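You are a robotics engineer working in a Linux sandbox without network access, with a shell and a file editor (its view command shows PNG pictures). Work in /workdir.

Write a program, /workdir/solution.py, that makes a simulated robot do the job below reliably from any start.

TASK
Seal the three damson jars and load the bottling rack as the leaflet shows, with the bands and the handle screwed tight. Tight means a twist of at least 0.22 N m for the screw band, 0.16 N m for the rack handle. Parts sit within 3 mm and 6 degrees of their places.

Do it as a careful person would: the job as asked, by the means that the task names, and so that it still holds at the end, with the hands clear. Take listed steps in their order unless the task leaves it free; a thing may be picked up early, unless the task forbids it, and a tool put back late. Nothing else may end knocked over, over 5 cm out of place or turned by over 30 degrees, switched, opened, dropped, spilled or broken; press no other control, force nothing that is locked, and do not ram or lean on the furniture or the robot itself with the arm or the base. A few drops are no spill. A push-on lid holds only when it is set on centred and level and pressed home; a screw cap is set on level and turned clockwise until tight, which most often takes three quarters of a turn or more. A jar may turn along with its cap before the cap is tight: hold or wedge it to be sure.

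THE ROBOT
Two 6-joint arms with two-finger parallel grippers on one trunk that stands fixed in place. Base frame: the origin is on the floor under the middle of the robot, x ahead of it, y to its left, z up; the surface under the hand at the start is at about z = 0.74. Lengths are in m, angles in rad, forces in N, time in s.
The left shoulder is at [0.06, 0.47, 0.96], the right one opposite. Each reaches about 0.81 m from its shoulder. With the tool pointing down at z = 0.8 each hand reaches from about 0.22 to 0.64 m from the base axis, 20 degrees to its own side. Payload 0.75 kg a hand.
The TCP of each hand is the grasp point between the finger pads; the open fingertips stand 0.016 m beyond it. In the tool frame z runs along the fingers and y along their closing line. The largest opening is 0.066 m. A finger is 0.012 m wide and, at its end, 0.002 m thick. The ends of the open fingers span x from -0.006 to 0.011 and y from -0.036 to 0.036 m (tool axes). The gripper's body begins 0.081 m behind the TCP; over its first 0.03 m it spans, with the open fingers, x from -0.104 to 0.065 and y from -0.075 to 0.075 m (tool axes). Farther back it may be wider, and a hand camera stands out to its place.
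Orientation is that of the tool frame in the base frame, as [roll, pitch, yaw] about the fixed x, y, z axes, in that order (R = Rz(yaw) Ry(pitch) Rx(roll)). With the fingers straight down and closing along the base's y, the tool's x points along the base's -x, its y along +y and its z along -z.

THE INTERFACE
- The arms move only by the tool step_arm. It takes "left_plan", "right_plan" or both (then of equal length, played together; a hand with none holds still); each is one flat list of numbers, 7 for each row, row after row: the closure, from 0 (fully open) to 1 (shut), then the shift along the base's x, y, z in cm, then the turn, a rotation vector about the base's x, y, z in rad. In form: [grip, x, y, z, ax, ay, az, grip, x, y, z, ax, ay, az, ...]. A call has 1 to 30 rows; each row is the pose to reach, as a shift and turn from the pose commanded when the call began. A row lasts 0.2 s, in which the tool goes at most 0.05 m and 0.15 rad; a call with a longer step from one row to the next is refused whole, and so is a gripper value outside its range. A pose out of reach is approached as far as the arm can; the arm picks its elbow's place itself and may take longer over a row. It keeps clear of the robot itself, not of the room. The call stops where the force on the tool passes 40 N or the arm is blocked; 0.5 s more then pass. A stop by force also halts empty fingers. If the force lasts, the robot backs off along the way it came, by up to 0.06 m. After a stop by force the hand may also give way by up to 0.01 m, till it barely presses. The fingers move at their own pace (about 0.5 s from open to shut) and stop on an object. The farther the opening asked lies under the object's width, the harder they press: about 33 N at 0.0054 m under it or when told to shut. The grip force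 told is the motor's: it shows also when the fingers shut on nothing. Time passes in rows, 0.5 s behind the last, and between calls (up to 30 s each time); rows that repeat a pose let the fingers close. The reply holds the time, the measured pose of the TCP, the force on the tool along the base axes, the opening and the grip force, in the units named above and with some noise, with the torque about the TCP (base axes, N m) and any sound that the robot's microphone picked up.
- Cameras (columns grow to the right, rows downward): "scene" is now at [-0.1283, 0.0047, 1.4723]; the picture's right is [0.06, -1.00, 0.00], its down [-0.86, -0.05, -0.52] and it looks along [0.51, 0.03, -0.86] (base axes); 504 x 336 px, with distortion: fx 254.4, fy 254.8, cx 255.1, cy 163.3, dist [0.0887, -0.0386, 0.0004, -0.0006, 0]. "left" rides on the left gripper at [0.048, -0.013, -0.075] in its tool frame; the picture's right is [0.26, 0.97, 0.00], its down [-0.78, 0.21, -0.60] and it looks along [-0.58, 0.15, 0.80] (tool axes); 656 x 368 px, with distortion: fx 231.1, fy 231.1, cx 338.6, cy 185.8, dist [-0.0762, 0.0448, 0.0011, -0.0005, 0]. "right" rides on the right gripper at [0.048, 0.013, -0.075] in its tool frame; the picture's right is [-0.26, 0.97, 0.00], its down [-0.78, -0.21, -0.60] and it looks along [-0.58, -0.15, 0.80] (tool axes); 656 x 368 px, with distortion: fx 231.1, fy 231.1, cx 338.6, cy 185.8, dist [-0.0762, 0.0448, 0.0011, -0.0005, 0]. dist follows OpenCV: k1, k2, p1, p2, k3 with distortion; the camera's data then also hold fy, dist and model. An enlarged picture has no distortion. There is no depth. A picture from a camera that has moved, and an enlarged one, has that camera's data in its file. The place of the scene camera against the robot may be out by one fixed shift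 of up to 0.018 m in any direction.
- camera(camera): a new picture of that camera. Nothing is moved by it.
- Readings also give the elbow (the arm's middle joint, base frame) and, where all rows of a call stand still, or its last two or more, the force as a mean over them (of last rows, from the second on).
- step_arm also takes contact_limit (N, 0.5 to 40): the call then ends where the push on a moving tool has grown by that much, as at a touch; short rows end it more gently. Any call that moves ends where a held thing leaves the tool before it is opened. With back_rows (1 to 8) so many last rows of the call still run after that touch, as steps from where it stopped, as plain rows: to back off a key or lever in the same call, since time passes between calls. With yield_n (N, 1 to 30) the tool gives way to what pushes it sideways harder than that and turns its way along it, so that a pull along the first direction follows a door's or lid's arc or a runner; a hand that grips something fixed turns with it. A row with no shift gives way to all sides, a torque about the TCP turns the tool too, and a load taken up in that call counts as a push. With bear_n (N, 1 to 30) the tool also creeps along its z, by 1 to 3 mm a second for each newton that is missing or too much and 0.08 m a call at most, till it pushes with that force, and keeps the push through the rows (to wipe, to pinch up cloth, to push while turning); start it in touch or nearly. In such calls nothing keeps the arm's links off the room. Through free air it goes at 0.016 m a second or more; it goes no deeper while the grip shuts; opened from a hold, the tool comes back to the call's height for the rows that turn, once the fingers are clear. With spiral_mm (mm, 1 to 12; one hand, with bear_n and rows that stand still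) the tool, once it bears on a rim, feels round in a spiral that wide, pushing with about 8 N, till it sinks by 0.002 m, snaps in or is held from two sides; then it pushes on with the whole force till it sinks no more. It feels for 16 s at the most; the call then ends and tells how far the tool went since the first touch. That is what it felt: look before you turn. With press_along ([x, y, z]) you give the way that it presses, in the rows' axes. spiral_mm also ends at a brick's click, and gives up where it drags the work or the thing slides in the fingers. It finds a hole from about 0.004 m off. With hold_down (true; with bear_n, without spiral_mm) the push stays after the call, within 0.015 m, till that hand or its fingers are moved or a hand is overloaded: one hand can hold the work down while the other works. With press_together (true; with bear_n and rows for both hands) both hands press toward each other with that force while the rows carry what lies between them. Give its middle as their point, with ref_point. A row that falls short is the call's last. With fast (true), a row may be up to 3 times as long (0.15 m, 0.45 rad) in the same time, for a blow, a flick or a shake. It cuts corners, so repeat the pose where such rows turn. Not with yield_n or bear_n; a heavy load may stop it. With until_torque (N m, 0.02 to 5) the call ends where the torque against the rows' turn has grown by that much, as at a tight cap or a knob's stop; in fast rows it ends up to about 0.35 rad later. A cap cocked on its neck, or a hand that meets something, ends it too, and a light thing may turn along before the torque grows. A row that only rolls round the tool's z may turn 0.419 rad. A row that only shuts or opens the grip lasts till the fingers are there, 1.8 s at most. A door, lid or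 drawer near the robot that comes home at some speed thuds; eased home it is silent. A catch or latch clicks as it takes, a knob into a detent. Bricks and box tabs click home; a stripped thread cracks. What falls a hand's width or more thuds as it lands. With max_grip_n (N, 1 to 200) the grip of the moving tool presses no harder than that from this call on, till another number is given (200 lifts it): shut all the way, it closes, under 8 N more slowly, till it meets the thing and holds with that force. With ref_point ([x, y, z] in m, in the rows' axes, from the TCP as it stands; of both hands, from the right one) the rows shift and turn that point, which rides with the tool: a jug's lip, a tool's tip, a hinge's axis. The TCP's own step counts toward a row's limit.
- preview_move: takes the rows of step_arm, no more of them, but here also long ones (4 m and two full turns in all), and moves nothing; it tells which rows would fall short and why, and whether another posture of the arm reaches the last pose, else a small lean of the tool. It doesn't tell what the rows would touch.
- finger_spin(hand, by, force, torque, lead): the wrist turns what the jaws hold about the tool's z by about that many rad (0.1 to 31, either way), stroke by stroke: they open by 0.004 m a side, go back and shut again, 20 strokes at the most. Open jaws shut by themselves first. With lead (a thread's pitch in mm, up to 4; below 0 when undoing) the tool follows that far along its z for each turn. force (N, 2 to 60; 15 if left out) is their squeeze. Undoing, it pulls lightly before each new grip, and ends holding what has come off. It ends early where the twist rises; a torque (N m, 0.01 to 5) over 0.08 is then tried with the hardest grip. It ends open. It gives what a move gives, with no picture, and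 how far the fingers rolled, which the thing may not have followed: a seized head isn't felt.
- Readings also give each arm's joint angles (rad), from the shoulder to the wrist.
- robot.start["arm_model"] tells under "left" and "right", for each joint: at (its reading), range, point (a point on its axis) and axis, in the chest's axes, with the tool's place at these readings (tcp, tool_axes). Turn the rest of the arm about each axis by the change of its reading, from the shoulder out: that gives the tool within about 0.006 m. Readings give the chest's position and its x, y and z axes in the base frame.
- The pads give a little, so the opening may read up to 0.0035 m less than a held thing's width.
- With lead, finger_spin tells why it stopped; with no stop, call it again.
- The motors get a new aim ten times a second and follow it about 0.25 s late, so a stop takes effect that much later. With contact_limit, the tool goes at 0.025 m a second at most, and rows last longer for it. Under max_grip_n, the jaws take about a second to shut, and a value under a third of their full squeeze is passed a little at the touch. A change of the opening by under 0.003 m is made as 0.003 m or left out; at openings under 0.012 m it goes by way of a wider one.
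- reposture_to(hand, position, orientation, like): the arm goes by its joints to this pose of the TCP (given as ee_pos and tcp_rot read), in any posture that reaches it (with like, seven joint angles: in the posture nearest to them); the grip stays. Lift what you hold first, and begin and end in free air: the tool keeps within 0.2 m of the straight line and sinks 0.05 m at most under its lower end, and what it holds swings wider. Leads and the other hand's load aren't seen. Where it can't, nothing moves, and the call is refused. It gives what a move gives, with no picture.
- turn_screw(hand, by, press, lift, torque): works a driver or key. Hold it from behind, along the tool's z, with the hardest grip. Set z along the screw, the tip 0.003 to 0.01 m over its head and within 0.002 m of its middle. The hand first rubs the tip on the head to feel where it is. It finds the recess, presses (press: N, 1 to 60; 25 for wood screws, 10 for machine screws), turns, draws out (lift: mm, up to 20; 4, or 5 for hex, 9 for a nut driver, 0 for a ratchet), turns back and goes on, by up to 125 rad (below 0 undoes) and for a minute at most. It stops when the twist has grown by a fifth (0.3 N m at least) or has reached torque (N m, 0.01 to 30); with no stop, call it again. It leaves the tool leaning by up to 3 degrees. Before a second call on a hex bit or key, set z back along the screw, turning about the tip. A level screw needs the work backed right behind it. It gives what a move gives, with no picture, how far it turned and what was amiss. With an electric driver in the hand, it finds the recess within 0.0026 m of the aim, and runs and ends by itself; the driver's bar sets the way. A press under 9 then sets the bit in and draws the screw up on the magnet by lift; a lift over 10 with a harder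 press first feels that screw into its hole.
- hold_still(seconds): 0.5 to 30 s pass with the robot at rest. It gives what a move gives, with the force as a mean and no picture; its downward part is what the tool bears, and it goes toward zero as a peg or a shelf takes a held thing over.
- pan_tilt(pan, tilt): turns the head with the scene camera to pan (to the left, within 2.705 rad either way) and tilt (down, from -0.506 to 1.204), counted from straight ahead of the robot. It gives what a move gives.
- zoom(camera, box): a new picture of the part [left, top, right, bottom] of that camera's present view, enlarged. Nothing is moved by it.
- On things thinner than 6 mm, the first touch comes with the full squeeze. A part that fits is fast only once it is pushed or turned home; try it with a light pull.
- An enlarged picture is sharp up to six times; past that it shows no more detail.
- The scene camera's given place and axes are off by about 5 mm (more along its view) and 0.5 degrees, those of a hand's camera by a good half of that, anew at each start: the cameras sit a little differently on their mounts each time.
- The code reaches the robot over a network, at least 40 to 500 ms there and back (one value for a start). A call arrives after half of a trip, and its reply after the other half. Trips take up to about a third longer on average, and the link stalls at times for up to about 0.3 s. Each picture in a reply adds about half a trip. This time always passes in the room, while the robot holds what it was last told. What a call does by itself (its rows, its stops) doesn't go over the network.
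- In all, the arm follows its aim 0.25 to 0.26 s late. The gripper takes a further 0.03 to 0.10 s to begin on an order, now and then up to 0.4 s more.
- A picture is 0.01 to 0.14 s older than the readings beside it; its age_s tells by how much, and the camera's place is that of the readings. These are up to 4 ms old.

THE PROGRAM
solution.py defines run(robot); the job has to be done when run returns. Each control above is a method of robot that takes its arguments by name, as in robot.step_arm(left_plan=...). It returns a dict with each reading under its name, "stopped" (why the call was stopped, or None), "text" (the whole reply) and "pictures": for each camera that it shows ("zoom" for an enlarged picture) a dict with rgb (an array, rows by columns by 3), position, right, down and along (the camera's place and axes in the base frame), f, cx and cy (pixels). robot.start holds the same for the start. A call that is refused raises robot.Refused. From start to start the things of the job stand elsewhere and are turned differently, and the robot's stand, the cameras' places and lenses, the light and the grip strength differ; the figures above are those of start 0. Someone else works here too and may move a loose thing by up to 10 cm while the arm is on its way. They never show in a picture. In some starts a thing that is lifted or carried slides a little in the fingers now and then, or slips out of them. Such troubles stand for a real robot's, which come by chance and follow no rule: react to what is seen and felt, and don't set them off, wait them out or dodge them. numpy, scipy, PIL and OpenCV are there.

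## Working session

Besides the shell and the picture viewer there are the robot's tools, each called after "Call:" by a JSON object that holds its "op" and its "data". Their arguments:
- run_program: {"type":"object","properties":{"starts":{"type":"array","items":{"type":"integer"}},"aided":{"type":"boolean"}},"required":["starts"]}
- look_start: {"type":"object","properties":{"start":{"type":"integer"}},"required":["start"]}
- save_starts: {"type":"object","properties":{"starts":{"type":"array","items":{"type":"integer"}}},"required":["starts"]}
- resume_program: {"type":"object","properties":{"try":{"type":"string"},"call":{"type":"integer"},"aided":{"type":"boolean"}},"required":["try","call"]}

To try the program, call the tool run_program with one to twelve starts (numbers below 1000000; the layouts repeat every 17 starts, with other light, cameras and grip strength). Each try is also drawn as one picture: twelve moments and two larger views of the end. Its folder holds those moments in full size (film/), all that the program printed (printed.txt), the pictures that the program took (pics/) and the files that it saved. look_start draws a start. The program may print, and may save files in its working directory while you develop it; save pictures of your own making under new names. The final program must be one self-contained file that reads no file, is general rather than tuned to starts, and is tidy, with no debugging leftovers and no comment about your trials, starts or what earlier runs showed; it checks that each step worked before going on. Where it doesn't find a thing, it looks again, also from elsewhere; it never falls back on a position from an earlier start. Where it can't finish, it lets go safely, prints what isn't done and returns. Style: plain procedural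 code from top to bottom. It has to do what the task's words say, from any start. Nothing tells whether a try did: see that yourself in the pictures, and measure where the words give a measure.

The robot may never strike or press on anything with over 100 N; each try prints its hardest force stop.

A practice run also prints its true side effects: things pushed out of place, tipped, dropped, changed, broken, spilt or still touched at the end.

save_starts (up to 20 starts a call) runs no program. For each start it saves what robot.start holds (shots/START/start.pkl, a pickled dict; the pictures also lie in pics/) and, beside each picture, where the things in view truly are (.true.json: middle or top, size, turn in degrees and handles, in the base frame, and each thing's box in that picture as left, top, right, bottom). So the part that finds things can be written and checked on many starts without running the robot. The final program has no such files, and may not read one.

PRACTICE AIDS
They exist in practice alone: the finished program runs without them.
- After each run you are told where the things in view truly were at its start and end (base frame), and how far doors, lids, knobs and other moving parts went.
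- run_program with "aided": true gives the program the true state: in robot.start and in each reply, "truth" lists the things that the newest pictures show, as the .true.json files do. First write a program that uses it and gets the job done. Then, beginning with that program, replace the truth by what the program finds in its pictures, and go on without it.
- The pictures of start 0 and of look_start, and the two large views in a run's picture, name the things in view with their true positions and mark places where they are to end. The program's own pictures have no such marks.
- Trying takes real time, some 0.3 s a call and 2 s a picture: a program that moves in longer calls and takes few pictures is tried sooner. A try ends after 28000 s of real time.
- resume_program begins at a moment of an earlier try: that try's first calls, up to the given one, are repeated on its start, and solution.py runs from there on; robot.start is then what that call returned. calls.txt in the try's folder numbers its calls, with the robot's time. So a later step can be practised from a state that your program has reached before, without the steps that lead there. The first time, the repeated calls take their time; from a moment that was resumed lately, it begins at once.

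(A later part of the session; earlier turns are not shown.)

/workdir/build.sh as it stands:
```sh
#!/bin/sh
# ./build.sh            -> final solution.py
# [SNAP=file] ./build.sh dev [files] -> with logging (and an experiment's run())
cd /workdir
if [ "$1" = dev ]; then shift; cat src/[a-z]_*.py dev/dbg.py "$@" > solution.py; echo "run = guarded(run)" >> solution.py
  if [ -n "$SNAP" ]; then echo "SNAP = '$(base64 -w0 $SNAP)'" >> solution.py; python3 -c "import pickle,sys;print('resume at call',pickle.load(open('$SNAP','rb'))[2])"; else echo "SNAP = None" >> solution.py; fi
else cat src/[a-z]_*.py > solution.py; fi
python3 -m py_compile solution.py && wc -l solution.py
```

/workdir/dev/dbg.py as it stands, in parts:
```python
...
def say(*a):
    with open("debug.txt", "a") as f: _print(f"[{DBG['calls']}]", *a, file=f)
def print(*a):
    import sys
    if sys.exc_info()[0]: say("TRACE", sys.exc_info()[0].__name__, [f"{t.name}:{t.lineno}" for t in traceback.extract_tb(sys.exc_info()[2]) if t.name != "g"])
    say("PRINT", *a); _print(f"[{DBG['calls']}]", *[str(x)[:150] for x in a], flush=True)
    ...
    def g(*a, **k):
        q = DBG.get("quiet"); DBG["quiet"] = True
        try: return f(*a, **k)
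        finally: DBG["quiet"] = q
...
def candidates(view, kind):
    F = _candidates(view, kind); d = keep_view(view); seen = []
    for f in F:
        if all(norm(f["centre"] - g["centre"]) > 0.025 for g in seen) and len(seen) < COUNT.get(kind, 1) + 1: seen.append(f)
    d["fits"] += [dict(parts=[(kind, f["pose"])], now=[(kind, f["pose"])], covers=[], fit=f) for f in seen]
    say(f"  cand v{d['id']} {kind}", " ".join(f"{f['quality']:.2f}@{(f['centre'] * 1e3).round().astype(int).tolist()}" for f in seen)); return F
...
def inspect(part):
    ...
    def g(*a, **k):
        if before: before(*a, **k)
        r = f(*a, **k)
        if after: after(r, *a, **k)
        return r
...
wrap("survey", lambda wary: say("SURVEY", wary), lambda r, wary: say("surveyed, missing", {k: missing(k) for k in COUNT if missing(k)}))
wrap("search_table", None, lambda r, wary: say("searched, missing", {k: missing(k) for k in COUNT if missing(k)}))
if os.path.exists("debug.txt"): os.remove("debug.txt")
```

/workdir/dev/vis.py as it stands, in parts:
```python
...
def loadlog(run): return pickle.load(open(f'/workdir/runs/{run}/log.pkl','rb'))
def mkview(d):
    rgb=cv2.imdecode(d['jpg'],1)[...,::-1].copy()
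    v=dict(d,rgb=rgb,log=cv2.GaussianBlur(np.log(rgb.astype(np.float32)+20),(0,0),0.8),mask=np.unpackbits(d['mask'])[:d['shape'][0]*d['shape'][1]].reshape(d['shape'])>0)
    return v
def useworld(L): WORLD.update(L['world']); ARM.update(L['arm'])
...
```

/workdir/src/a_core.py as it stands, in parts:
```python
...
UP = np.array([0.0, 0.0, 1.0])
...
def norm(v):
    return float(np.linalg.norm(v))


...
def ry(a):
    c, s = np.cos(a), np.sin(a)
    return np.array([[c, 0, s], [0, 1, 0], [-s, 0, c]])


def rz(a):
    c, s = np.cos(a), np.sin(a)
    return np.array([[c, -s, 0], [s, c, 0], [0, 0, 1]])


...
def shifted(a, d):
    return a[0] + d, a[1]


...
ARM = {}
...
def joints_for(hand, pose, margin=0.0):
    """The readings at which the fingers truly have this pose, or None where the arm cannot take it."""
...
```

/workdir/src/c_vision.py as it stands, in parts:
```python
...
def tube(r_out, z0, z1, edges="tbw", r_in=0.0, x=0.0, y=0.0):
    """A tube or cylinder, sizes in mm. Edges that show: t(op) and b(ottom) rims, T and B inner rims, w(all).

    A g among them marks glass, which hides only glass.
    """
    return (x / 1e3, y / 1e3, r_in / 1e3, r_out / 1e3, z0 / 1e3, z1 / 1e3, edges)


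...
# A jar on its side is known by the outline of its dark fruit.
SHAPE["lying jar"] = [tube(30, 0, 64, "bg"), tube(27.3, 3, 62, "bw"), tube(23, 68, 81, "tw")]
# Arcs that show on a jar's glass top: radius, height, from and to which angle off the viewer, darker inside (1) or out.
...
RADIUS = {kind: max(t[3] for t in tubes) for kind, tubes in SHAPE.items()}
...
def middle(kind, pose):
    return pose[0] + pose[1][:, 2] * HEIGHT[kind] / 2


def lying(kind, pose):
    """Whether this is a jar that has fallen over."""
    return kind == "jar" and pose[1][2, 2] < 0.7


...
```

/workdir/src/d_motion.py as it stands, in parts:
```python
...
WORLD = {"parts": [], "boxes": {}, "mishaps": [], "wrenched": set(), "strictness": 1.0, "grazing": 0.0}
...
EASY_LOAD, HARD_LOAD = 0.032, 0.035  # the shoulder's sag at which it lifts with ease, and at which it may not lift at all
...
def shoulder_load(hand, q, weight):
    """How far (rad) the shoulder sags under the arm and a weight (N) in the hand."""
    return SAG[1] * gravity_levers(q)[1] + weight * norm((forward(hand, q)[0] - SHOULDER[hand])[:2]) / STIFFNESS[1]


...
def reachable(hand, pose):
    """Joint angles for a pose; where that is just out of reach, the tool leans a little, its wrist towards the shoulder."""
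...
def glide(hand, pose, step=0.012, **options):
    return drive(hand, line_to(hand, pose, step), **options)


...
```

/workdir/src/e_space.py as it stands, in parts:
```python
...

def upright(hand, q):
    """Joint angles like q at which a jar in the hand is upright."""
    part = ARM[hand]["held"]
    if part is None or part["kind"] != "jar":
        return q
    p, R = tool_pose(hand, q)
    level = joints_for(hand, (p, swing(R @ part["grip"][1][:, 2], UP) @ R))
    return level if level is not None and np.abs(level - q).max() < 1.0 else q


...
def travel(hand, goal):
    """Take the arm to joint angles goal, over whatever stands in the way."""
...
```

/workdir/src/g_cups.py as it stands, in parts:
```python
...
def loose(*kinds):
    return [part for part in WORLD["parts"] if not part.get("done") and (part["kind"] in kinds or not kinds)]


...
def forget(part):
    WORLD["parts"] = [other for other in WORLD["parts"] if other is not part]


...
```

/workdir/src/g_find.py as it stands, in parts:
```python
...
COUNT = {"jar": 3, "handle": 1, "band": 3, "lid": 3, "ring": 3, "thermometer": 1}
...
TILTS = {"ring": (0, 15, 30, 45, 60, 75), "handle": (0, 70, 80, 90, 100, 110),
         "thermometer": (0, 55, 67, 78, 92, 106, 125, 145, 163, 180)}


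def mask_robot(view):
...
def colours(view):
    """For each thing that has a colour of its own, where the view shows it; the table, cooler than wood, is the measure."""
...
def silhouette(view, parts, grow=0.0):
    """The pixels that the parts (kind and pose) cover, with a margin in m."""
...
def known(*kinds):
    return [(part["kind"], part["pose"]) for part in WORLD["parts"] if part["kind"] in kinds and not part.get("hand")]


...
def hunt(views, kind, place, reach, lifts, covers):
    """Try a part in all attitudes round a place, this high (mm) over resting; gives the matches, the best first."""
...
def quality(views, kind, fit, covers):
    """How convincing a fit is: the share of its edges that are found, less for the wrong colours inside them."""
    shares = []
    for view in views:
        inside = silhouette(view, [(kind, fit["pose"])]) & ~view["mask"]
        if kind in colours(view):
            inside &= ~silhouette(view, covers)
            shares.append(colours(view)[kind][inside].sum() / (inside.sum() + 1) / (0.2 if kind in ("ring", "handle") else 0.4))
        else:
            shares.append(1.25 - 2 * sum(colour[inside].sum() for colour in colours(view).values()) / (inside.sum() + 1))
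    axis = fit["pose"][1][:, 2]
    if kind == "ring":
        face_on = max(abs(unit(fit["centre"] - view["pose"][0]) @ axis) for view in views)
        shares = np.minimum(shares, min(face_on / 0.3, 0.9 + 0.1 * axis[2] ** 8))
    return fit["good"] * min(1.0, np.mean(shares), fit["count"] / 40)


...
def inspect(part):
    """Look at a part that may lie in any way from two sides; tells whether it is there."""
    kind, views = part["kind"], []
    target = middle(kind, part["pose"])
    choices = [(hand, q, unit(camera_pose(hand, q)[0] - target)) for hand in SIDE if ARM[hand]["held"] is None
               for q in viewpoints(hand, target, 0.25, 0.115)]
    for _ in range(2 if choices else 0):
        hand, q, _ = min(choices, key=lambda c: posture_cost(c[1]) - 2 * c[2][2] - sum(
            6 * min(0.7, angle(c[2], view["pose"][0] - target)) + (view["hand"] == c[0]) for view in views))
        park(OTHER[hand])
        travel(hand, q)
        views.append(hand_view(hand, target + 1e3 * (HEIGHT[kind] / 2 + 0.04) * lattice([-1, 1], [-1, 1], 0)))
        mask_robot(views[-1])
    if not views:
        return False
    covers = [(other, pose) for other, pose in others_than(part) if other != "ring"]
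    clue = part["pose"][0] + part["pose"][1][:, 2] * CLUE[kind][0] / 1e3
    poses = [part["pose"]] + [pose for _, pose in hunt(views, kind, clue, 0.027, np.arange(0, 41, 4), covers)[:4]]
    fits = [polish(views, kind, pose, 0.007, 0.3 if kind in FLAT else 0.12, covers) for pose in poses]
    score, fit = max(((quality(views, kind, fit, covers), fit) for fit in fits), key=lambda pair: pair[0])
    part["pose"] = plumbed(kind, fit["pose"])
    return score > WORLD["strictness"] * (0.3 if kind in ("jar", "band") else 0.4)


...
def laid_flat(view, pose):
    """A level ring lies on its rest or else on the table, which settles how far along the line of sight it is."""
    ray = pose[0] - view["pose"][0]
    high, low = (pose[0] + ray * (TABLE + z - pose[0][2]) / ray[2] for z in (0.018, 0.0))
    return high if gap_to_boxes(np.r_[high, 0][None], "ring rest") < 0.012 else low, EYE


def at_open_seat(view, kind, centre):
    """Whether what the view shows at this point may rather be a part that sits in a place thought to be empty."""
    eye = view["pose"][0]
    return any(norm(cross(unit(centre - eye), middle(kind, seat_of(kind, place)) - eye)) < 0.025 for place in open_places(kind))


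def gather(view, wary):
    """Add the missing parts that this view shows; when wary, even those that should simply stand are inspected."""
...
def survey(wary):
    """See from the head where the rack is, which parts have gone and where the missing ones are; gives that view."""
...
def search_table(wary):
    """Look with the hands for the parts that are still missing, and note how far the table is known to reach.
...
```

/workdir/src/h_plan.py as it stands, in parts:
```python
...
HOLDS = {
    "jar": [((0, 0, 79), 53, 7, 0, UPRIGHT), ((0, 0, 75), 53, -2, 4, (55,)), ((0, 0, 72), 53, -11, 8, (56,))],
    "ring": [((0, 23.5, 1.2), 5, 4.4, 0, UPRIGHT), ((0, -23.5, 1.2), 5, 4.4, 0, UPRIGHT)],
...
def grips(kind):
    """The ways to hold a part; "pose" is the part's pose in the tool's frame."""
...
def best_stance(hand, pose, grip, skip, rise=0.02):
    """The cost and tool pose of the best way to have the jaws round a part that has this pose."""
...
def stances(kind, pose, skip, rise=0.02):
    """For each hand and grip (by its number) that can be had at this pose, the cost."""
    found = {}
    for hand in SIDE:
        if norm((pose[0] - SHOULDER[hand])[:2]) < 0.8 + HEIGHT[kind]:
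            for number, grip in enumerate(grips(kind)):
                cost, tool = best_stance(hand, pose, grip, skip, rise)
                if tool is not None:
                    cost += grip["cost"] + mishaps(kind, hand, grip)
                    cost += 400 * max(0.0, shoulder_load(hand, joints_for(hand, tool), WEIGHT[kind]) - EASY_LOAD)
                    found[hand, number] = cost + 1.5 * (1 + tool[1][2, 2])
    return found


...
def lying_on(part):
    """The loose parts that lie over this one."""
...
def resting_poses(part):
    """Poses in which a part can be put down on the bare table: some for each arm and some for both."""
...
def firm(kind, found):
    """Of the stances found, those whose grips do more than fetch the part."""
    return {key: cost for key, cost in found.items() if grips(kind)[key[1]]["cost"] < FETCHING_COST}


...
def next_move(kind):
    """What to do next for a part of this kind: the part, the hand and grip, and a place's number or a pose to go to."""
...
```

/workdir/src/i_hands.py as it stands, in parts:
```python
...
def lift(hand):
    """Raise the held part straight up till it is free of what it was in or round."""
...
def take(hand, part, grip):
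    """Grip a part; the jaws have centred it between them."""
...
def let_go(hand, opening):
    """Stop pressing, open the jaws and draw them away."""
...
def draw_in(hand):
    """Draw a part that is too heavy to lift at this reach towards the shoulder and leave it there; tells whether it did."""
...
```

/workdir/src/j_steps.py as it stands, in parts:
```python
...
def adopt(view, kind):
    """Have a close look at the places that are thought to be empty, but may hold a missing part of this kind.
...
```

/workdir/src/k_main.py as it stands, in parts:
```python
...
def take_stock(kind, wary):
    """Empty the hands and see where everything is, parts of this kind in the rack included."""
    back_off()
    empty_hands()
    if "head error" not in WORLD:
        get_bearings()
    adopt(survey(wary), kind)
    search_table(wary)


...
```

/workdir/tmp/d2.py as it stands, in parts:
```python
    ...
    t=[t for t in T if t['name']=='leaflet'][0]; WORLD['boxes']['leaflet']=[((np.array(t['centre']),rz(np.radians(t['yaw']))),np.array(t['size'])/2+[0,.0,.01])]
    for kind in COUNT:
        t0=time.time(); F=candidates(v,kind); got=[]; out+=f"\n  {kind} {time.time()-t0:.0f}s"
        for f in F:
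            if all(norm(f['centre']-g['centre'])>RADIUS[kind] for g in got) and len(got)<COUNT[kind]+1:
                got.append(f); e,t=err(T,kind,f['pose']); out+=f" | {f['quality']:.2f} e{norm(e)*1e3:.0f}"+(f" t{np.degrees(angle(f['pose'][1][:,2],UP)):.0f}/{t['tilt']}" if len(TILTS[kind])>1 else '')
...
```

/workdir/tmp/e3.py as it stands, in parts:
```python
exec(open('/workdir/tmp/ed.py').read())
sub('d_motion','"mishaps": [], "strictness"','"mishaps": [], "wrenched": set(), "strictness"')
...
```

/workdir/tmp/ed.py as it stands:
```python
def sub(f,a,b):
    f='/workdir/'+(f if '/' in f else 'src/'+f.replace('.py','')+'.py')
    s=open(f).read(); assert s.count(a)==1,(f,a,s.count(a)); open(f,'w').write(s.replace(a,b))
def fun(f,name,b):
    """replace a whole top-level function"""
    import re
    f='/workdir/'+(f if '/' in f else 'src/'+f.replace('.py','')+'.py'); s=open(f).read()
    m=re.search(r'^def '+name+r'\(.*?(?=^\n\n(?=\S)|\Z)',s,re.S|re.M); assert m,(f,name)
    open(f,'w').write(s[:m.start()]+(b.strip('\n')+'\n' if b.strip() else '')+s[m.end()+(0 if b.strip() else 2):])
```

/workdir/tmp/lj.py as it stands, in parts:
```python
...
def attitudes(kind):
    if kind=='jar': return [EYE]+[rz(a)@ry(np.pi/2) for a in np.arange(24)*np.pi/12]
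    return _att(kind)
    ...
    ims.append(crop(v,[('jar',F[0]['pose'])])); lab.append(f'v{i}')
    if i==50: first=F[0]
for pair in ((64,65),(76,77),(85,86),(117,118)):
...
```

View /workdir/tmp/a.png

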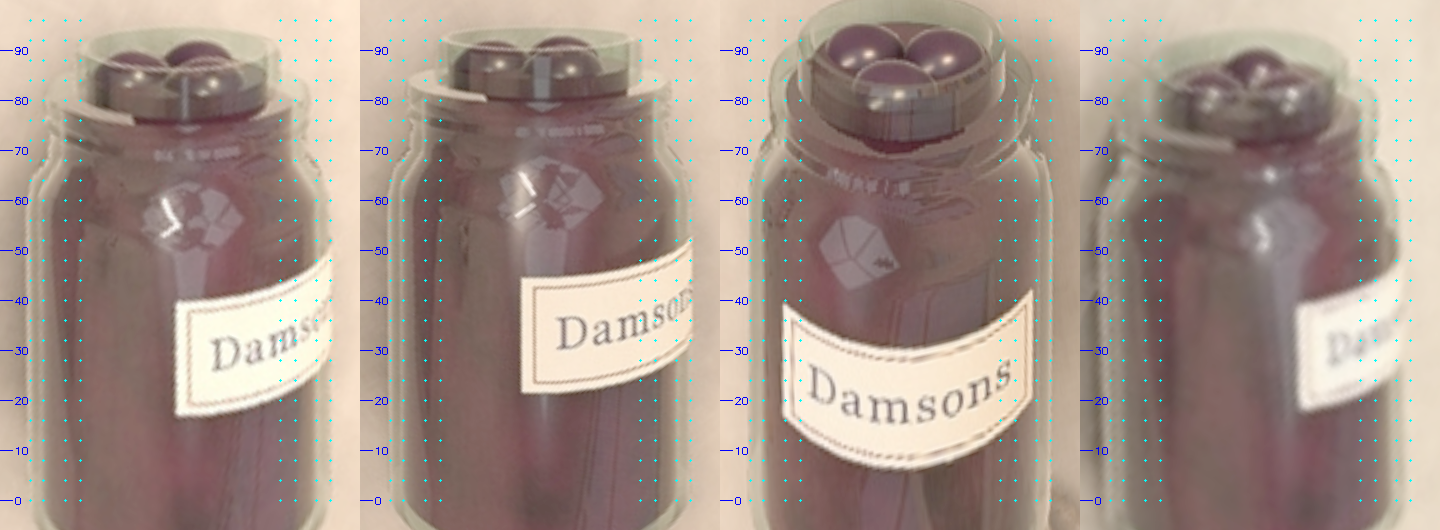

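```bash
cd /workdir && python3 - <<'E'
exec(open('/workdir/tmp/ed.py').read())
sub('c_vision','''[tube(30, 0, 64, "bg"), tube(27.3, 3, 62, "bw"), tube(23, 68, 81, "tw")]''','''[tube(27, 3, 62, "bw"), tube(23.2, 67, 80, "tw"), tube(17.7, 80, 86.5, "tw")]''')
E
sed -i 's/    if i==50: first=F\[0\]/    if i==60: first=F[0]/' tmp/lj.py; python3 tmp/lj.py
```

```text
[ 0. -0.  0.] [([0.654, 0.257, 0.77], 46.0, 90), ([0.416, -0.038, 0.79], -20.0, 0), ([0.417, 0.078, 0.79], -60.0, 0)]
50
   0.7s
   0.62@[658, 256, 770] ax [-0.68  0.73  0.  ]
   0.60@[657, 255, 770] ax [-0.72  0.69  0.  ]
   0.58@[657, 255, 770] ax [-0.72  0.69  0.  ]
   0.58@[656, 255, 770] ax [-0.72  0.69  0.  ]
60
   0.4s
   0.71@[659, 255, 770] ax [-0.71  0.71 -0.  ]
   0.71@[659, 255, 770] ax [-0.71  0.71 -0.  ]
   0.70@[659, 255, 770] ax [-0.71  0.71 -0.  ]
   0.70@[659, 255, 770] ax [-0.71  0.71 -0.  ]
63
   0.7s
   0.63@[656, 255, 770] ax [-0.72  0.69  0.  ]
   0.61@[656, 255, 770] ax [-0.72  0.69  0.  ]
   0.60@[656, 255, 770] ax [-0.72  0.69  0.  ]
   0.60@[657, 255, 770] ax [-0.72  0.69  0.  ]
75
   0.5s
   0.78@[659, 255, 770] ax [-0.71  0.71 -0.  ]
   0.78@[659, 255, 770] ax [-0.71  0.71 -0.  ]
   0.77@[659, 255, 770] ax [-0.71  0.71 -0.  ]
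   0.76@[659, 255, 770] ax [-0.71  0.71 -0.  ]
(64, 65)
   3.0s
   0.65@[657, 255, 771] ax [-0.71  0.7  -0.02]
   0.65@[657, 255, 771] ax [-0.71  0.7  -0.02]
   0.38@[666, 246, 771] ax [ 0.64 -0.77  0.05]
   0.37@[666, 246, 771] ax [ 0.64 -0.77  0.05]
   0.37@[665, 247, 775] ax [ 0.78 -0.62 -0.14]
(76, 77)
   2.8s
   0.61@[656, 255, 772] ax [-0.71  0.71  0.03]
   0.62@[656, 255, 772] ax [-0.71  0.71  0.03]
   0.45@[664, 248, 774] ax [ 0.72 -0.69  0.11]
   0.42@[664, 248, 774] ax [ 0.72 -0.68  0.12]
   0.53@[656, 255, 772] ax [-0.73  0.68 -0.04]
(85, 86)
   3.0s
   0.52@[656, 255, 772] ax [-0.71  0.7  -0.03]
   0.53@[656, 255, 772] ax [-0.71  0.7  -0.03]
   0.41@[666, 246, 772] ax [ 0.64 -0.76  0.06]
   0.33@[661, 250, 779] ax [ 0.8  -0.6  -0.05]
   0.40@[664, 248, 774] ax [ 0.66 -0.74  0.11]
(117, 118)
   2.9s
   0.54@[656, 255, 772] ax [-0.71  0.7  -0.03]
   0.55@[656, 255, 772] ax [-0.71  0.7  -0.03]
   0.45@[665, 247, 772] ax [ 0.67 -0.73  0.15]
   0.43@[665, 247, 772] ax [ 0.67 -0.73  0.15]
   0.34@[661, 250, 779] ax [ 0.79 -0.61 -0.04]
```

```bash
cd /workdir && grep -n "TILTS\|attitudes(\|hunt(\|candidates(\|gather(\|search_table(" src/*.py dev/dbg.py | cut -c1-190
```

```text
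src/g_find.py:11:TILTS = {"ring": (0, 15, 30, 45, 60, 75), "handle": (0, 70, 80, 90, 100, 110),
src/g_find.py:163:def attitudes(kind):
src/g_find.py:168:    return [rz(a) @ ry(tilt) for tilt in np.radians(TILTS.get(kind, (0,)))
src/g_find.py:186:def hunt(views, kind, place, reach, lifts, covers):
src/g_find.py:190:    for R in attitudes(kind):
src/g_find.py:226:def candidates(view, kind):
src/g_find.py:231:               for match in hunt([searched], kind, place, CLUE[kind][3] / 1e3, [0.0], covers)[:3]]
src/g_find.py:234:    height, sway = (0.004, 0.1) if kind in TILTS else (0.012, 0.03) if kind == "rack" else (0.0003, 0.002)
src/g_find.py:264:    poses = [part["pose"]] + [pose for _, pose in hunt(views, kind, clue, 0.027, np.arange(0, 41, 4), covers)[:4]]
src/g_find.py:288:def gather(view, wary):
src/g_find.py:292:        for fit in candidates(view, kind):
src/g_find.py:301:                elif (wary or kind in TILTS) and not inspect(part):
src/g_find.py:333:        fits = candidates(view, "rack")
src/g_find.py:389:    gather(view, wary)
src/g_find.py:393:def search_table(wary):
src/g_find.py:399:        gather(view, wary)
src/i_hands.py:99:    sway = 0.06 if kind in TILTS or part["pose"][1][2, 2] < 0.998 else 0.01
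src/k_main.py:39:    search_table(wary)
dev/dbg.py:77:def candidates(view, kind):
dev/dbg.py:78:    F = _candidates(view, kind); d = keep_view(view); seen = []
```

```bash
cd /workdir && python3 - <<'E'
exec(open('/workdir/tmp/ed.py').read())
sub('g_find','''         "thermometer": (0, 55, 67, 78, 92, 106, 125, 145, 163, 180)}
''','''         "thermometer": (0, 55, 67, 78, 92, 106, 125, 145, 163, 180)}
FALLEN = (70, 90, 110)  # and those of a jar that has fallen over
''')
sub('g_find','def attitudes(kind):','def attitudes(kind, fallen):')
sub('g_find','np.radians(TILTS.get(kind, (0,)))','np.radians(FALLEN if fallen else TILTS.get(kind, (0,)))')
sub('g_find','def hunt(views, kind, place, reach, lifts, covers):','def hunt(views, kind, fallen, place, reach, lifts, covers):')
sub('g_find','for R in attitudes(kind):','for R in attitudes(kind, fallen):')
sub('g_find','def candidates(view, kind):','def candidates(view, kind, fallen=False):')
sub('g_find','hunt([searched], kind, place,','hunt([searched], kind, fallen, place,')
sub('g_find','(0.004, 0.1) if kind in TILTS else','(0.004, 0.1) if kind in TILTS or fallen else')
sub('g_find','''    poses = [part["pose"]] + [pose for _, pose in hunt(views, kind, clue, 0.027, np.arange(0, 41, 4), covers)[:4]]
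''','''    poses = [part["pose"]] + [pose for fallen in {False, lying(kind, part["pose"])}
                              for _, pose in hunt(views, kind, fallen, clue, 0.027, np.arange(0, 41, 4), covers)[:4]]
''')
sub('g_find','''(0.3 if kind in ("jar", "band") else 0.4)''','''(0.3 if kind in ("jar", "band") and not lying(kind, part["pose"]) else 0.4)''')
sub('g_find','''        inside = silhouette(view, [(kind, fit["pose"])]) & ~view["mask"]
''','''        inside = silhouette(view, [(kind, fit["pose"])]) & (~view["mask"] | lying(kind, fit["pose"]))
''')
sub('g_find','''            shares.append(colours(view)[kind][inside].sum() / (inside.sum() + 1) / (0.2 if kind in ("ring", "handle") else 0.4))
''','''            share = colours(view)[kind][inside & ~view["mask"]].sum() / (inside.sum() + 1)
            shares.append(share / (0.2 if kind in ("ring", "handle") else 0.4))
''')
fun('g_find','gather','''def gather(view, kind, wary, fallen=False):
    """Add the missing parts of a kind that this view shows; when wary, even those that should simply stand are inspected."""
    tried = [middle(kind, pose) for _, pose in known(kind)]
    for fit in candidates(view, kind, fallen) if missing(kind) else ():
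        new = all(norm(fit["centre"] - centre) > 1.4 * RADIUS[kind] for centre in tried)
        likely = fit["quality"] > WORLD["strictness"] * (0.5 if kind in ("ring", "thermometer") else 0.33)
        if missing(kind) and new and likely and (fallen or not at_open_seat(view, kind, fit["centre"])):
            part = {"kind": kind, "pose": fit["pose"]}
            WORLD["parts"].append(part)
            tried.append(fit["centre"])
            if kind == "ring" and abs(fit["pose"][1][2, 2]) > 0.995 and not wary:
                part["pose"] = laid_flat(view, fit["pose"])
            elif (wary or kind in TILTS) and not inspect(part):
                forget(part)
''')
sub('g_find','''    gather(view, wary)
    return view
''','''    for kind in COUNT:
        gather(view, kind, wary)
    return view
''')
sub('g_find','''def search_table(wary):
    """Look with the hands for the parts that are still missing, and note how far the table is known to reach.

    After a search in vain, the next one settles for poorer matches.
    """
    for view in sweep() if any(missing(kind) for kind in COUNT) else ():
        gather(view, wary)
''','''def search_table(view, wary):
    """Look for the parts that the head's view has not given, also with the hands, and note how far the table reaches.

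    A jar that is missing may have fallen over. After a search in vain, the next one settles for poorer matches.
    """
    if wary:
        gather(view, "jar", wary, True)
    for view in sweep() if any(missing(kind) for kind in COUNT) else ():
        for kind, fallen in [(kind, False) for kind in COUNT] + [("jar", True)] * wary:
            gather(view, kind, wary, fallen)
''')
sub('k_main','''    adopt(survey(wary), kind)
    search_table(wary)
''','''    view = survey(wary)
    adopt(view, kind)
    search_table(view, wary)
''')
sub('h_plan','''((0, 0, 72), 53, -11, 8, (56,))],''','''((0, 0, 72), 53, -11, 8, (56,)),
            ((0, 0, 43), 60, 9, 9, (35, -35, 45, -45, 55, -55, 64))],''')
sub('h_plan','''    """For each hand and grip (by its number) that can be had at this pose, the cost."""
''','''    """For each hand and grip (by its number) that can be had at this pose, the cost; a lying jar is taken by its body."""
''')
sub('h_plan','''                if tool is not None:
                    cost += grip["cost"]''','''                if tool is not None and not (lying(kind, pose) and by_neck(kind, grip)):
                    cost += grip["cost"]''')
sub('e_space','''def upright(hand, q):
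    """Joint angles like q at which a jar in the hand is upright."""
    part = ARM[hand]["held"]
    if part is None or part["kind"] != "jar":
''','''def by_neck(kind, grip):
    return kind == "jar" and grip["width"] < 2 * RADIUS[kind] - 0.002


def upright(hand, q):
    """Joint angles like q at which a jar that is held by its neck is upright."""
    part = ARM[hand]["held"]
    if part is None or not by_neck(part["kind"], part["hold"]):
''')
E
sed -i 's/^def candidates(view, kind):/def candidates(view, kind, fallen=False):/; s/F = _candidates(view, kind); d/F = _candidates(view, kind, fallen); d/; s/wrap("search_table", None, lambda r, wary:/wrap("search_table", None, lambda r, view, wary:/' dev/dbg.py
cat > tmp/lj3.py <<'E'
exec(open('/workdir/dev/vis.py').read())
import time
L=loadlog('050_start213'); useworld(L); WORLD['strictness']=1; WORLD['mishaps']=[]; WORLD['grazing']=0
WORLD['parts']=[p for p in WORLD['parts'] if p['kind']!='jar' or p.get('done')]; d=WORLD['d']
def sh(f): return f"{f.get('quality',f['good']):.2f}@{((f['centre']-d)*1e3).round().astype(int).tolist()} ax {f['pose'][1][:,2].round(2)}"
for i in (50,37,60):
    v=mkview(L['views'][i]); t=time.time(); F=candidates(v,'jar',True); S=[]
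    for f in F:
        if all(norm(f['centre']-g['centre'])>.03 for g in S): S.append(f)
    print(i,'%.1fs'%(time.time()-t),*[sh(f) for f in S[:3]],sep=' | ')
part={'kind':'jar','pose':F[0]['pose']}; WORLD['parts'].append(part)
print({(k[0],round(np.degrees(grips('jar')[k[1]]['lean']))):round(c,1) for k,c in stances('jar',part['pose'],[part]).items()})
t=time.time(); p,key,goal=next_move('jar'); print(time.time()-t,p['kind'],key,np.degrees(grips(p['kind'])[key[1]]['lean']),goal)
E
python3 tmp/lj3.py
```

```text
50 | 1.4s | 0.71@[662, 257, 765] ax [-0.73  0.69  0.02] | 0.50@[637, 226, 782] ax [-0.91  0.1   0.4 ] | 0.23@[189, 244, 771] ax [ 0.05 -0.99 -0.13]
37 | 0.3s | 0.40@[659, 256, 767] ax [-0.72  0.68  0.12] | 0.13@[630, 242, 773] ax [-0.45 -0.89  0.01]
60 | 0.9s | 0.72@[659, 255, 770] ax [-0.71  0.71 -0.01] | 0.45@[682, 232, 769] ax [ 0.75 -0.63 -0.19]
{('left', -45): np.float64(11.5), ('left', 55): np.float64(11.2), ('left', -55): np.float64(11.3), ('left', 64): np.float64(11.5)}
7.487477779388428 jar ('left', 16) 55.0 (array([0.39, 0.18, 0.74]), array([[1., 0., 0.],
       [0., 1., 0.],
       [0., 0., 1.]]))
```

```bash
cd /workdir && cat > dev/drill6.py <<'E'
import random
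def topple():
    part = random.choice([p for p in loose("jar") if not lying("jar", p["pose"])])
    starts = firm("jar", stances("jar", part["pose"], [part]))
    if not starts or lying_on(part): return
    key = min(starts, key=starts.get); hand = key[0]
    take(hand, part, grips("jar")[key[1]])
    if draw_in(hand): return
    lift(hand); poses = resting_poses(part); random.shuffle(poses); found = []
    for pose in poses:
        for a in range(8):
            P = (pose[0] + 0.032 * UP, rz(a * np.pi / 4) @ ry(np.radians(50))); tool = best_stance(hand, P, part["hold"], [part])[1]
            if tool is not None and shoulder_load(hand, joints_for(hand, tool), 2.7) < EASY_LOAD: found.append(tool)
        if found: break
    tool = random.choice(found); travel(hand, upright(hand, reachable(hand, shifted(tool, 0.06 * UP)))); glide(hand, tool, free=False)
    let_go(hand, 0.066); forget(part); WORLD["mishaps"].pop(); say("TOPPLED")
_load6 = load
def load(kind):
    if kind != "jar": return
    take_stock("jar", False)
    for i in range(2):
        try: topple()
        except Exception as e: print("DRILL", e)
        take_stock("jar", True)
    print("lying", sum(lying(p["kind"], p["pose"]) for p in WORLD["parts"]), "missing", missing("jar"))
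    _load6("jar")
E
./build.sh dev dev/drill6.py
```

```text
2699 solution.py
```

Call:
{"op": "run_program", "data": {"starts": [213,204,192,199], "aided": true}}

```text
start 213: the program ran to its end; ended at 825 s after 355 calls; force stops 0; side effects: none; picture: runs/052_start213/film.png
truly, at the start (base frame, m): bottling rack middle [0.449, 0.02, 0.757], turned -91.0 degrees; damson jar middle [0.553, 0.204, 0.786], turned -48.0 degrees; rubber ring middle [0.482, -0.229, 0.759], turned -88.0 degrees; glass lid middle [0.302, -0.362, 0.745], turned 124.0 degrees; damson jar middle [0.438, 0.334, 0.786], turned -65.0 degrees; rubber ring middle [0.484, -0.314, 0.759], turned -88.0 degrees; glass lid middle [0.724, -0.266, 0.745], turned -39.0 degrees; damson jar middle [0.351, 0.179, 0.786], turned -90.0 degrees; rubber ring middle [0.513, -0.385, 0.765], turned -77.0 degrees; glass lid middle [0.328, -0.246, 0.745], turned 34.0 degrees; bottling thermometer middle [0.436, -0.407, 0.793], turned 43.0 degrees; screw band middle [0.56, 0.339, 0.751], turned 72.0 degrees; screw band middle [0.491, 0.477, 0.751], turned -109.0 degrees; screw band middle [0.44, 0.187, 0.751], turned -121.0 degrees; rack handle middle [0.559, -0.397, 0.756], turned -155.0 degrees; ring rest middle [0.484, -0.314, 0.749], turned -88.0 degrees
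truly, at the end (base frame, m): bottling rack middle [0.449, 0.02, 0.757], turned -91.0 degrees; damson jar middle [0.416, -0.037, 0.79], turned -78.0 degrees; rubber ring middle [0.482, -0.229, 0.759], turned -88.0 degrees; glass lid middle [0.302, -0.362, 0.745], turned 124.0 degrees; damson jar middle [0.516, 0.02, 0.79], turned -108.0 degrees; rubber ring middle [0.484, -0.314, 0.759], turned -88.0 degrees; glass lid middle [0.724, -0.266, 0.745], turned -39.0 degrees; damson jar middle [0.418, 0.077, 0.79], turned -89.0 degrees; rubber ring middle [0.513, -0.385, 0.765], turned -77.0 degrees; glass lid middle [0.328, -0.246, 0.745], turned 34.0 degrees; bottling thermometer middle [0.436, -0.407, 0.793], turned 43.0 degrees; screw band middle [0.56, 0.339, 0.751], turned 72.0 degrees; screw band middle [0.498, 0.503, 0.751], turned -116.0 degrees; screw band middle [0.44, 0.187, 0.751], turned -121.0 degrees; rack handle middle [0.559, -0.397, 0.756], turned -155.0 degrees; ring rest middle [0.484, -0.314, 0.749], turned -88.0 degrees
[185] lying 2 missing 0
[230] Trying again: the jar is not where it was.
[353] The rack is loaded. Twists felt (N m): .
[355] done jjj t 825.2 real 759 cpu 164 pictures 67

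start 204: the program ran to its end; ended at 651 s after 417 calls; force stops 0; side effects: none; picture: runs/052_start204/film.png
truly, at the start (base frame, m): bottling rack middle [0.381, 0.033, 0.757], turned -87.0 degrees; damson jar middle [0.3, 0.225, 0.786], turned -71.0 degrees; rubber ring middle [0.44, -0.219, 0.759], turned -88.0 degrees; glass lid middle [0.327, -0.197, 0.745], turned 22.0 degrees; damson jar middle [0.549, -0.091, 0.786], turned -30.0 degrees; rubber ring middle [0.444, -0.304, 0.759], turned -88.0 degrees; glass lid middle [0.308, -0.326, 0.745], turned -113.0 degrees; damson jar middle [0.463, 0.206, 0.786], turned 41.0 degrees; rubber ring middle [0.446, -0.389, 0.759], turned -88.0 degrees; glass lid middle [0.637, -0.36, 0.745], turned 142.0 degrees; bottling thermometer middle [0.285, -0.191, 0.757], turned 74.0 degrees; screw band middle [0.449, 0.353, 0.751], turned -97.0 degrees; screw band middle [0.578, 0.275, 0.751], turned 77.0 degrees; screw band middle [0.578, 0.089, 0.751], turned -175.0 degrees; rack handle middle [0.362, -0.271, 0.756], turned 177.0 degrees; ring rest middle [0.443, -0.304, 0.749], turned -88.0 degrees
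truly, at the end (base frame, m): bottling rack middle [0.381, 0.033, 0.757], turned -87.0 degrees; damson jar middle [0.213, -0.075, 0.77], turned -170.0 degrees; rubber ring middle [0.44, -0.219, 0.759], turned -88.0 degrees; glass lid middle [0.327, -0.197, 0.745], turned 22.0 degrees; damson jar middle [0.352, -0.025, 0.79], turned 30.0 degrees; rubber ring middle [0.444, -0.304, 0.759], turned -88.0 degrees; glass lid middle [0.308, -0.326, 0.745], turned -113.0 degrees; damson jar middle [0.346, 0.088, 0.79], turned 55.0 degrees; rubber ring middle [0.446, -0.389, 0.759], turned -88.0 degrees; glass lid middle [0.637, -0.36, 0.745], turned 142.0 degrees; bottling thermometer middle [0.285, -0.191, 0.758], turned 74.0 degrees; screw band middle [0.449, 0.353, 0.751], turned -97.0 degrees; screw band middle [0.578, 0.275, 0.751], turned 77.0 degrees; screw band middle [0.578, 0.089, 0.751], turned -175.0 degrees; rack handle middle [0.362, -0.271, 0.756], turned 177.0 degrees; ring rest middle [0.443, -0.304, 0.749], turned -88.0 degrees
[173] lying 2 missing 0
[219] Trying again: the jar is not where it was.
[271] Trying again: the jar cannot be reached.
[289] Trying again: the jar cannot be reached.
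[305] Trying again: the jar cannot be reached.
[321] Trying again: the jar cannot be reached.
[337] Trying again: the jar cannot be reached.
[353] Trying again: the jar cannot be reached.
[369] Trying again: the jar cannot be reached.
[385] Trying again: the jar cannot be reached.
[401] Trying again: the jar cannot be reached.
[417] Giving up: the jar cannot be reached. Not done: jar, ring, lid, band, handle, thermometer.
[417] done jj t None real 742 cpu 254 pictures 59

start 192: the program ran to its end; ended at 779 s after 307 calls; force stops 0; side effects: none; picture: runs/052_start192/film.png
truly, at the start (base frame, m): bottling rack middle [0.38, 0.111, 0.757], turned 3.0 degrees; damson jar middle [0.324, 0.297, 0.786], turned -104.0 degrees; rubber ring middle [0.451, -0.161, 0.759], turned -82.0 degrees; glass lid middle [0.581, 0.18, 0.745], turned 84.0 degrees; damson jar middle [0.548, 0.062, 0.786], turned 120.0 degrees; rubber ring middle [0.526, -0.231, 0.763], turned -2.0 degrees; glass lid middle [0.306, -0.091, 0.745], turned 70.0 degrees; damson jar middle [0.45, 0.516, 0.786], turned -170.0 degrees; rubber ring middle [0.474, -0.329, 0.759], turned -82.0 degrees; glass lid middle [0.338, -0.34, 0.745], turned -70.0 degrees; bottling thermometer middle [0.537, -0.176, 0.752], turned -16.0 degrees; screw band middle [0.543, 0.27, 0.751], turned 93.0 degrees; screw band middle [0.355, 0.417, 0.751], turned -2.0 degrees; screw band middle [0.464, 0.374, 0.751], turned -82.0 degrees; rack handle middle [0.542, -0.06, 0.756], turned -85.0 degrees; ring rest middle [0.462, -0.245, 0.749], turned -82.0 degrees
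truly, at the end (base frame, m): bottling rack middle [0.38, 0.111, 0.757], turned 3.0 degrees; damson jar middle [0.378, 0.177, 0.79], turned -120.0 degrees; rubber ring middle [0.451, -0.161, 0.759], turned -82.0 degrees; glass lid middle [0.581, 0.18, 0.745], turned 84.0 degrees; damson jar middle [0.326, 0.076, 0.79], turned 5.0 degrees; rubber ring middle [0.526, -0.231, 0.763], turned -2.0 degrees; glass lid middle [0.306, -0.091, 0.745], turned 70.0 degrees; damson jar middle [0.44, 0.08, 0.79], turned -149.0 degrees; rubber ring middle [0.474, -0.329, 0.759], turned -82.0 degrees; glass lid middle [0.338, -0.34, 0.745], turned -70.0 degrees; bottling thermometer middle [0.537, -0.176, 0.752], turned -16.0 degrees; screw band middle [0.543, 0.27, 0.751], turned 93.0 degrees; screw band middle [0.355, 0.417, 0.751], turned -2.0 degrees; screw band middle [0.464, 0.374, 0.751], turned -82.0 degrees; rack handle middle [0.542, -0.06, 0.756], turned -85.0 degrees; ring rest middle [0.462, -0.245, 0.749], turned -82.0 degrees
[152] DRILL the left arm was stopped: stopped in row 16 (left hand): the held thing left the tool; the commanded pose is now the measured one
[184] lying 2 missing 0
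[305] The rack is loaded. Twists felt (N m): .
[307] done jjj t 778.4 real 677 cpu 147 pictures 60

start 199: the program ran to its end; ended at 656 s after 323 calls; force stops 0; side effects: none; picture: runs/052_start199/film.png
truly, at the start (base frame, m): bottling rack middle [0.341, -0.078, 0.757], turned -91.0 degrees; damson jar middle [0.23, 0.104, 0.786], turned 105.0 degrees; rubber ring middle [0.395, -0.267, 0.759], turned -90.0 degrees; glass lid middle [0.284, -0.242, 0.745], turned 9.0 degrees; damson jar middle [0.24, 0.254, 0.786], turned -120.0 degrees; rubber ring middle [0.393, -0.352, 0.76], turned -87.0 degrees; glass lid middle [0.286, -0.34, 0.745], turned 135.0 degrees; damson jar middle [0.425, 0.352, 0.786], turned 40.0 degrees; rubber ring middle [0.394, -0.437, 0.759], turned -90.0 degrees; glass lid middle [0.233, -0.515, 0.745], turned -170.0 degrees; bottling thermometer middle [0.444, -0.353, 0.762], turned -98.0 degrees; screw band middle [0.527, 0.115, 0.751], turned 43.0 degrees; screw band middle [0.327, 0.397, 0.751], turned -103.0 degrees; screw band middle [0.514, -0.049, 0.751], turned -78.0 degrees; rack handle middle [0.347, -0.366, 0.768], turned -107.0 degrees; ring rest middle [0.394, -0.352, 0.749], turned -90.0 degrees
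truly, at the end (base frame, m): bottling rack middle [0.341, -0.078, 0.757], turned -91.0 degrees; damson jar middle [0.308, -0.133, 0.79], turned -128.0 degrees; rubber ring middle [0.395, -0.267, 0.759], turned -90.0 degrees; glass lid middle [0.284, -0.242, 0.745], turned 9.0 degrees; damson jar middle [0.408, -0.078, 0.79], turned 111.0 degrees; rubber ring middle [0.393, -0.351, 0.76], turned -86.0 degrees; glass lid middle [0.286, -0.34, 0.745], turned 135.0 degrees; damson jar middle [0.309, -0.021, 0.79], turned -50.0 degrees; rubber ring middle [0.394, -0.437, 0.759], turned -90.0 degrees; glass lid middle [0.233, -0.515, 0.745], turned -170.0 degrees; bottling thermometer middle [0.444, -0.353, 0.762], turned -98.0 degrees; screw band middle [0.527, 0.115, 0.751], turned 43.0 degrees; screw band middle [0.327, 0.397, 0.751], turned -103.0 degrees; screw band middle [0.514, -0.049, 0.751], turned -78.0 degrees; rack handle middle [0.347, -0.368, 0.768], turned -106.0 degrees; ring rest middle [0.394, -0.352, 0.749], turned -90.0 degrees
[174] lying 2 missing 0
[300] Trying again: the jar is not seen in its place.
[321] The rack is loaded. Twists felt (N m): .
[323] done jjj t 656.4 real 644 cpu 142 pictures 56
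```

```bash
cd /workdir
./build.sh; for s in 204 199 213; do echo == $s; grep "PLAN\|gripped\|TOPPLED\|PRINT\|inspect.*jar\|SITS\|DRAWN" runs/052_start$s/debug.txt | awk -F'[][]' '$2>=100' | sed 's/  */ /g' | cut -c1-150 | head -34; done
```

```text
2535 solution.py
== 204
[107] gripped jar [300, 226, 788] tilt 0 err [0.4, -0.5, 1.7] t0 width 0.0517 force 28.9 off [-0. 0.3 -0.7] moved [ 0.1 -0.3 0.1]
[114] TOPPLED
[136] inspect v24 jar True [0.42, 0.21, 0.42, 0.2, 0.26, 0.29] jar [213, -71, 768] tilt 86 err [-0.0, 2.7, -1.7] t90
[144] gripped jar [549, -90, 787] tilt 0 err [-0.5, -0.6, 1.0] t0 width 0.0517 force 28.8 off [-0.5 -0.6 0.8] moved [0.9 0.1 0.8]
[151] TOPPLED
[173] inspect v29 jar True [0.46, 0.21, 0.54, 0.44, 0.54, 0.43] jar [367, -118, 771] tilt 90 err [0.2, 0.8, 1.1] t90
[173] PRINT lying 2 missing 0
[173] PLAN jar [367, -118, 771] tilt 90 err [0.2, 0.8, 1.1] t90 right lean 45 w 0.06 -> (array([ 310., -120., 740.]), array([0., 0., 1.]))
[181] gripped jar [368, -118, 771] tilt 91 err [0.9, 1.5, 0.6] t90 width 0.0585 force 29.1 off [-0.6 -1. -0. ] moved [0.3 0.1 0.2]
[190] PLAN jar [307, -113, 787] tilt 0 err [-0.2, 1.1, 1.4] t0 right lean 12 w 0.053 -> 1
[198] gripped jar [308, -113, 788] tilt 0 err [-0.1, 1.4, 2.0] t0 width 0.0513 force 28.6 off [0.9 0.3 0.2] moved [-0.1 -0.1 0.2]
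[213] SITS True jar [1.1 1.2 0. ] tilt 0.0 jar:[352, -25, 790] y30 t0 
[213] PLAN jar [457, 207, 786] tilt 0 err [-5.5, -0.2, -0.0] t0 left lean 0 w 0.053 -> 0
[219] PRINT Trying again: the jar is not where it was.
[241] inspect v43 jar True [0.58, 0.58] jar [389, 260, 788] tilt 0 err [0.4, -0.7, 1.6] t0
[241] PLAN jar [389, 260, 788] tilt 0 err [0.4, -0.7, 1.6] t0 left lean 12 w 0.053 -> 0
[250] gripped jar [389, 261, 787] tilt 0 err [0.3, -0.5, 1.4] t0 width 0.0513 force 28.7 off [-0.6 1. -0.5] moved [ 0.3 -0.1 0.3]
[271] SITS True jar [ 1.1 -1. -0.1] tilt 0.0 jar:[346, 88, 790] y55 t0 
[271] PRINT Trying again: the jar cannot be reached.
[289] PRINT Trying again: the jar cannot be reached.
[305] PRINT Trying again: the jar cannot be reached.
[321] PRINT Trying again: the jar cannot be reached.
[337] PRINT Trying again: the jar cannot be reached.
[353] PRINT Trying again: the jar cannot be reached.
[369] PRINT Trying again: the jar cannot be reached.
[385] PRINT Trying again: the jar cannot be reached.
[401] PRINT Trying again: the jar cannot be reached.
[417] PRINT Giving up: the jar cannot be reached. Not done: jar, ring, lid, band, handle, thermometer.
[417] PRINT done jj t None real 742 cpu 254 pictures 59
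== 199
[109] gripped jar [235, 105, 788] tilt 0 err [1.8, -1.4, 1.6] t0 width 0.0515 force 20.6 off [-0.2 0.1 0.4] moved [-0. -0.1 0.2]
[116] TOPPLED
[138] inspect v24 jar True [0.57, 0.19, 0.49, 0.47, 0.35, 0.41] jar [430, 141, 774] tilt 90 err [1.4, -0.0, 4.2] t90
[146] gripped jar [245, 255, 788] tilt 0 err [1.3, -1.2, 2.4] t0 width 0.051 force 20.7 off [-0.2 -0.4 0.4] moved [0.5 0.3 0.2]
[152] TOPPLED
[174] inspect v29 jar True [0.43, 0.11, 0.44, 0.42, 0.29, 0.35] jar [373, 290, 770] tilt 95 err [2.1, -2.2, 0.3] t90
[174] PRINT lying 2 missing 0
[174] PLAN jar [431, 355, 786] tilt 0 err [2.2, 1.9, -0.1] t0 left lean 12 w 0.053 -> 0
[184] gripped jar [430, 354, 790] tilt 0 err [2.5, 0.8, 4.1] t0 width 0.051 force 20.6 off [-0.2 -0.4 0.5] moved [-0.2 -0.1 0.1]
[203] SITS True jar [ 0.3 -1.8 -0. ] tilt 0.0 jar:[309, -21, 790] y-50 t0 
[203] PLAN jar [373, 290, 770] tilt 95 err [2.1, -2.2, 0.3] t90 left lean 55 w 0.06 -> (array([290., 120., 740.]), array([0., 0., 1.]))
[213] gripped jar [374, 293, 773] tilt 90 err [3.3, 1.1, 3.3] t90 width 0.0585 force 20.8 off [-0.2 -0.2 0.9] moved [-0.5 0.2 -0.1]
[222] PLAN jar [288, 112, 788] tilt 0 err [2.7, -1.7, 1.8] t0 right lean 24 w 0.053 -> 2
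[233] gripped jar [286, 113, 787] tilt 0 err [0.3, 0.1, 0.5] t0 width 0.0515 force 20.3 off [-0.1 0.6 1. ] moved [ 0.1 -0.2 0.2]
[249] SITS True jar [1.8 0.8 0.1] tilt 0.0 jar:[408, -78, 790] y111 t0 
[249] PLAN jar [430, 141, 774] tilt 90 err [1.4, -0.0, 4.2] t90 left lean 55 w 0.06 -> (array([290., 120., 740.]), array([0., 0., 1.]))
[259] gripped jar [430, 141, 773] tilt 91 err [1.0, -0.0, 3.1] t90 width 0.0594 force 20.8 off [0.5 0.4 0.5] moved [ 0. -0.2 0.1]
[269] PLAN jar [289, 111, 787] tilt 0 err [2.4, -1.6, 1.4] t0 right lean 24 w 0.053 -> 1
[279] gripped jar [287, 112, 787] tilt 0 err [-0.5, -0.6, 0.6] t0 width 0.0515 force 20.7 off [-0.4 -0.5 0.7] moved [0.1 0.3 0.3]
[300] PRINT Trying again: the jar is not seen in its place.
[321] SITS True jar [1. 0.5 0.8] tilt 0.0 jar:[308, -133, 790] y-128 t0 
[321] PRINT The rack is loaded. Twists felt (N m): .
[323] PRINT done jjj t 656.4 real 644 cpu 142 pictures 56
== 213
[110] gripped jar [445, 330, 788] tilt 0 err [4.0, -1.8, 2.2] t0 width 0.0511 force 22.2 off [-1. 0.9 0.2] moved [0.4 0.2 0.3]
[117] TOPPLED
[140] inspect v26 jar True [0.65, 0.19, 0.51, 0.51, 0.48, 0.5] jar [406, 335, 772] tilt 91 err [4.7, 0.7, 1.8] t90
[147] gripped jar [356, 176, 788] tilt 0 err [2.2, -1.3, 1.9] t0 width 0.0514 force 22.1 off [-0.7 -0.7 0.2] moved [0. 0.4 0.2]
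[154] TOPPLED
[181] inspect v33 jar True [0.48, 0.23, 0.48, 0.44, 0.49, 0.44] jar [443, 432, 774] tilt 87 err [4.9, 2.9, 4.0] t90
[185] inspect v35 jar True [0.37, 0.24, 0.66, 0.42, 0.49, 0.55] jar [343, 262, 772] tilt 91 err [4.4, 1.7, 2.4] t90
[185] PRINT lying 2 missing 0
[185] PLAN jar [343, 262, 772] tilt 91 err [4.4, 1.7, 2.4] t90 left lean 64 w 0.06 -> (array([390., 300., 740.]), array([0., 0., 1.]))
[196] gripped jar [340, 263, 772] tilt 91 err [2.3, 2.9, 3.3] t90 width 0.0588 force 21.6 off [-0.1 0.2 -0. ] moved [-0. -0.5 -0. ]
[206] PLAN jar [443, 432, 774] tilt 87 err [4.9, 2.9, 4.0] t90 left lean 45 w 0.06 -> (array([470., 400., 740.]), array([0., 0., 1.]))
[217] gripped jar [441, 430, 772] tilt 91 err [2.5, 1.3, 1.5] t90 width 0.0593 force 22.2 off [ 0.6 -0.2 0.6] moved [-0.3 0.2 0.1]
[227] PLAN jar [398, 304, 787] tilt 0 err [2.5, -1.3, 1.3] t0 left lean 35 w 0.053 -> 2
[230] PRINT Trying again: the jar is not where it was.
[252] inspect v47 jar True [0.5, 0.54] jar [387, 244, 788] tilt 0 err [5.3, -1.8, 1.8] t0
[256] inspect v49 jar True [0.56, 0.56] jar [475, 394, 790] tilt 0 err [5.3, -0.0, 3.6] t0
[256] PLAN jar [387, 244, 788] tilt 0 err [5.3, -1.8, 1.8] t0 left lean -45 w 0.053 -> 2
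[265] gripped jar [386, 247, 787] tilt 0 err [3.6, 1.1, 1.0] t0 width 0.0511 force 21.8 off [-0.3 -0.6 0.1] moved [-0. 0.2 -0. ]
[295] SITS True jar [1.1 0.2 0.1] tilt 0.0 jar:[516, 20, 790] y-108 t0 
[295] PLAN jar [558, 200, 786] tilt 0 err [3.3, -1.1, -0.1] t0 left lean 24 w 0.053 -> 1
[305] gripped jar [558, 199, 787] tilt 0 err [1.3, -4.8, 1.4] t0 width 0.0514 force 22.1 off [0.2 0.6 1. ] moved [0.8 0.7 0.5]
[318] SITS True jar [ 1.7 -1. -0.1] tilt 0.0 jar:[416, -37, 790] y-78 t0 
[318] PLAN jar [475, 394, 790] tilt 0 err [5.3, -0.0, 3.6] t0 left lean 12 w 0.053 -> 0
[327] gripped jar [475, 393, 789] tilt 0 err [4.2, -1.6, 2.6] t0 width 0.0518 force 22.0 off [-0.8 0.2 -0.4] moved [-0.1 -0.2 0.2]
[353] SITS True jar [ 1.7 -1.9 -0.5] tilt 0.0 jar:[418, 77, 790] y-89 t0 
[353] PRINT The rack is loaded. Twists felt (N m): .
[355] PRINT done jjj t 825.2 real 759 cpu 164 pictures 67
```

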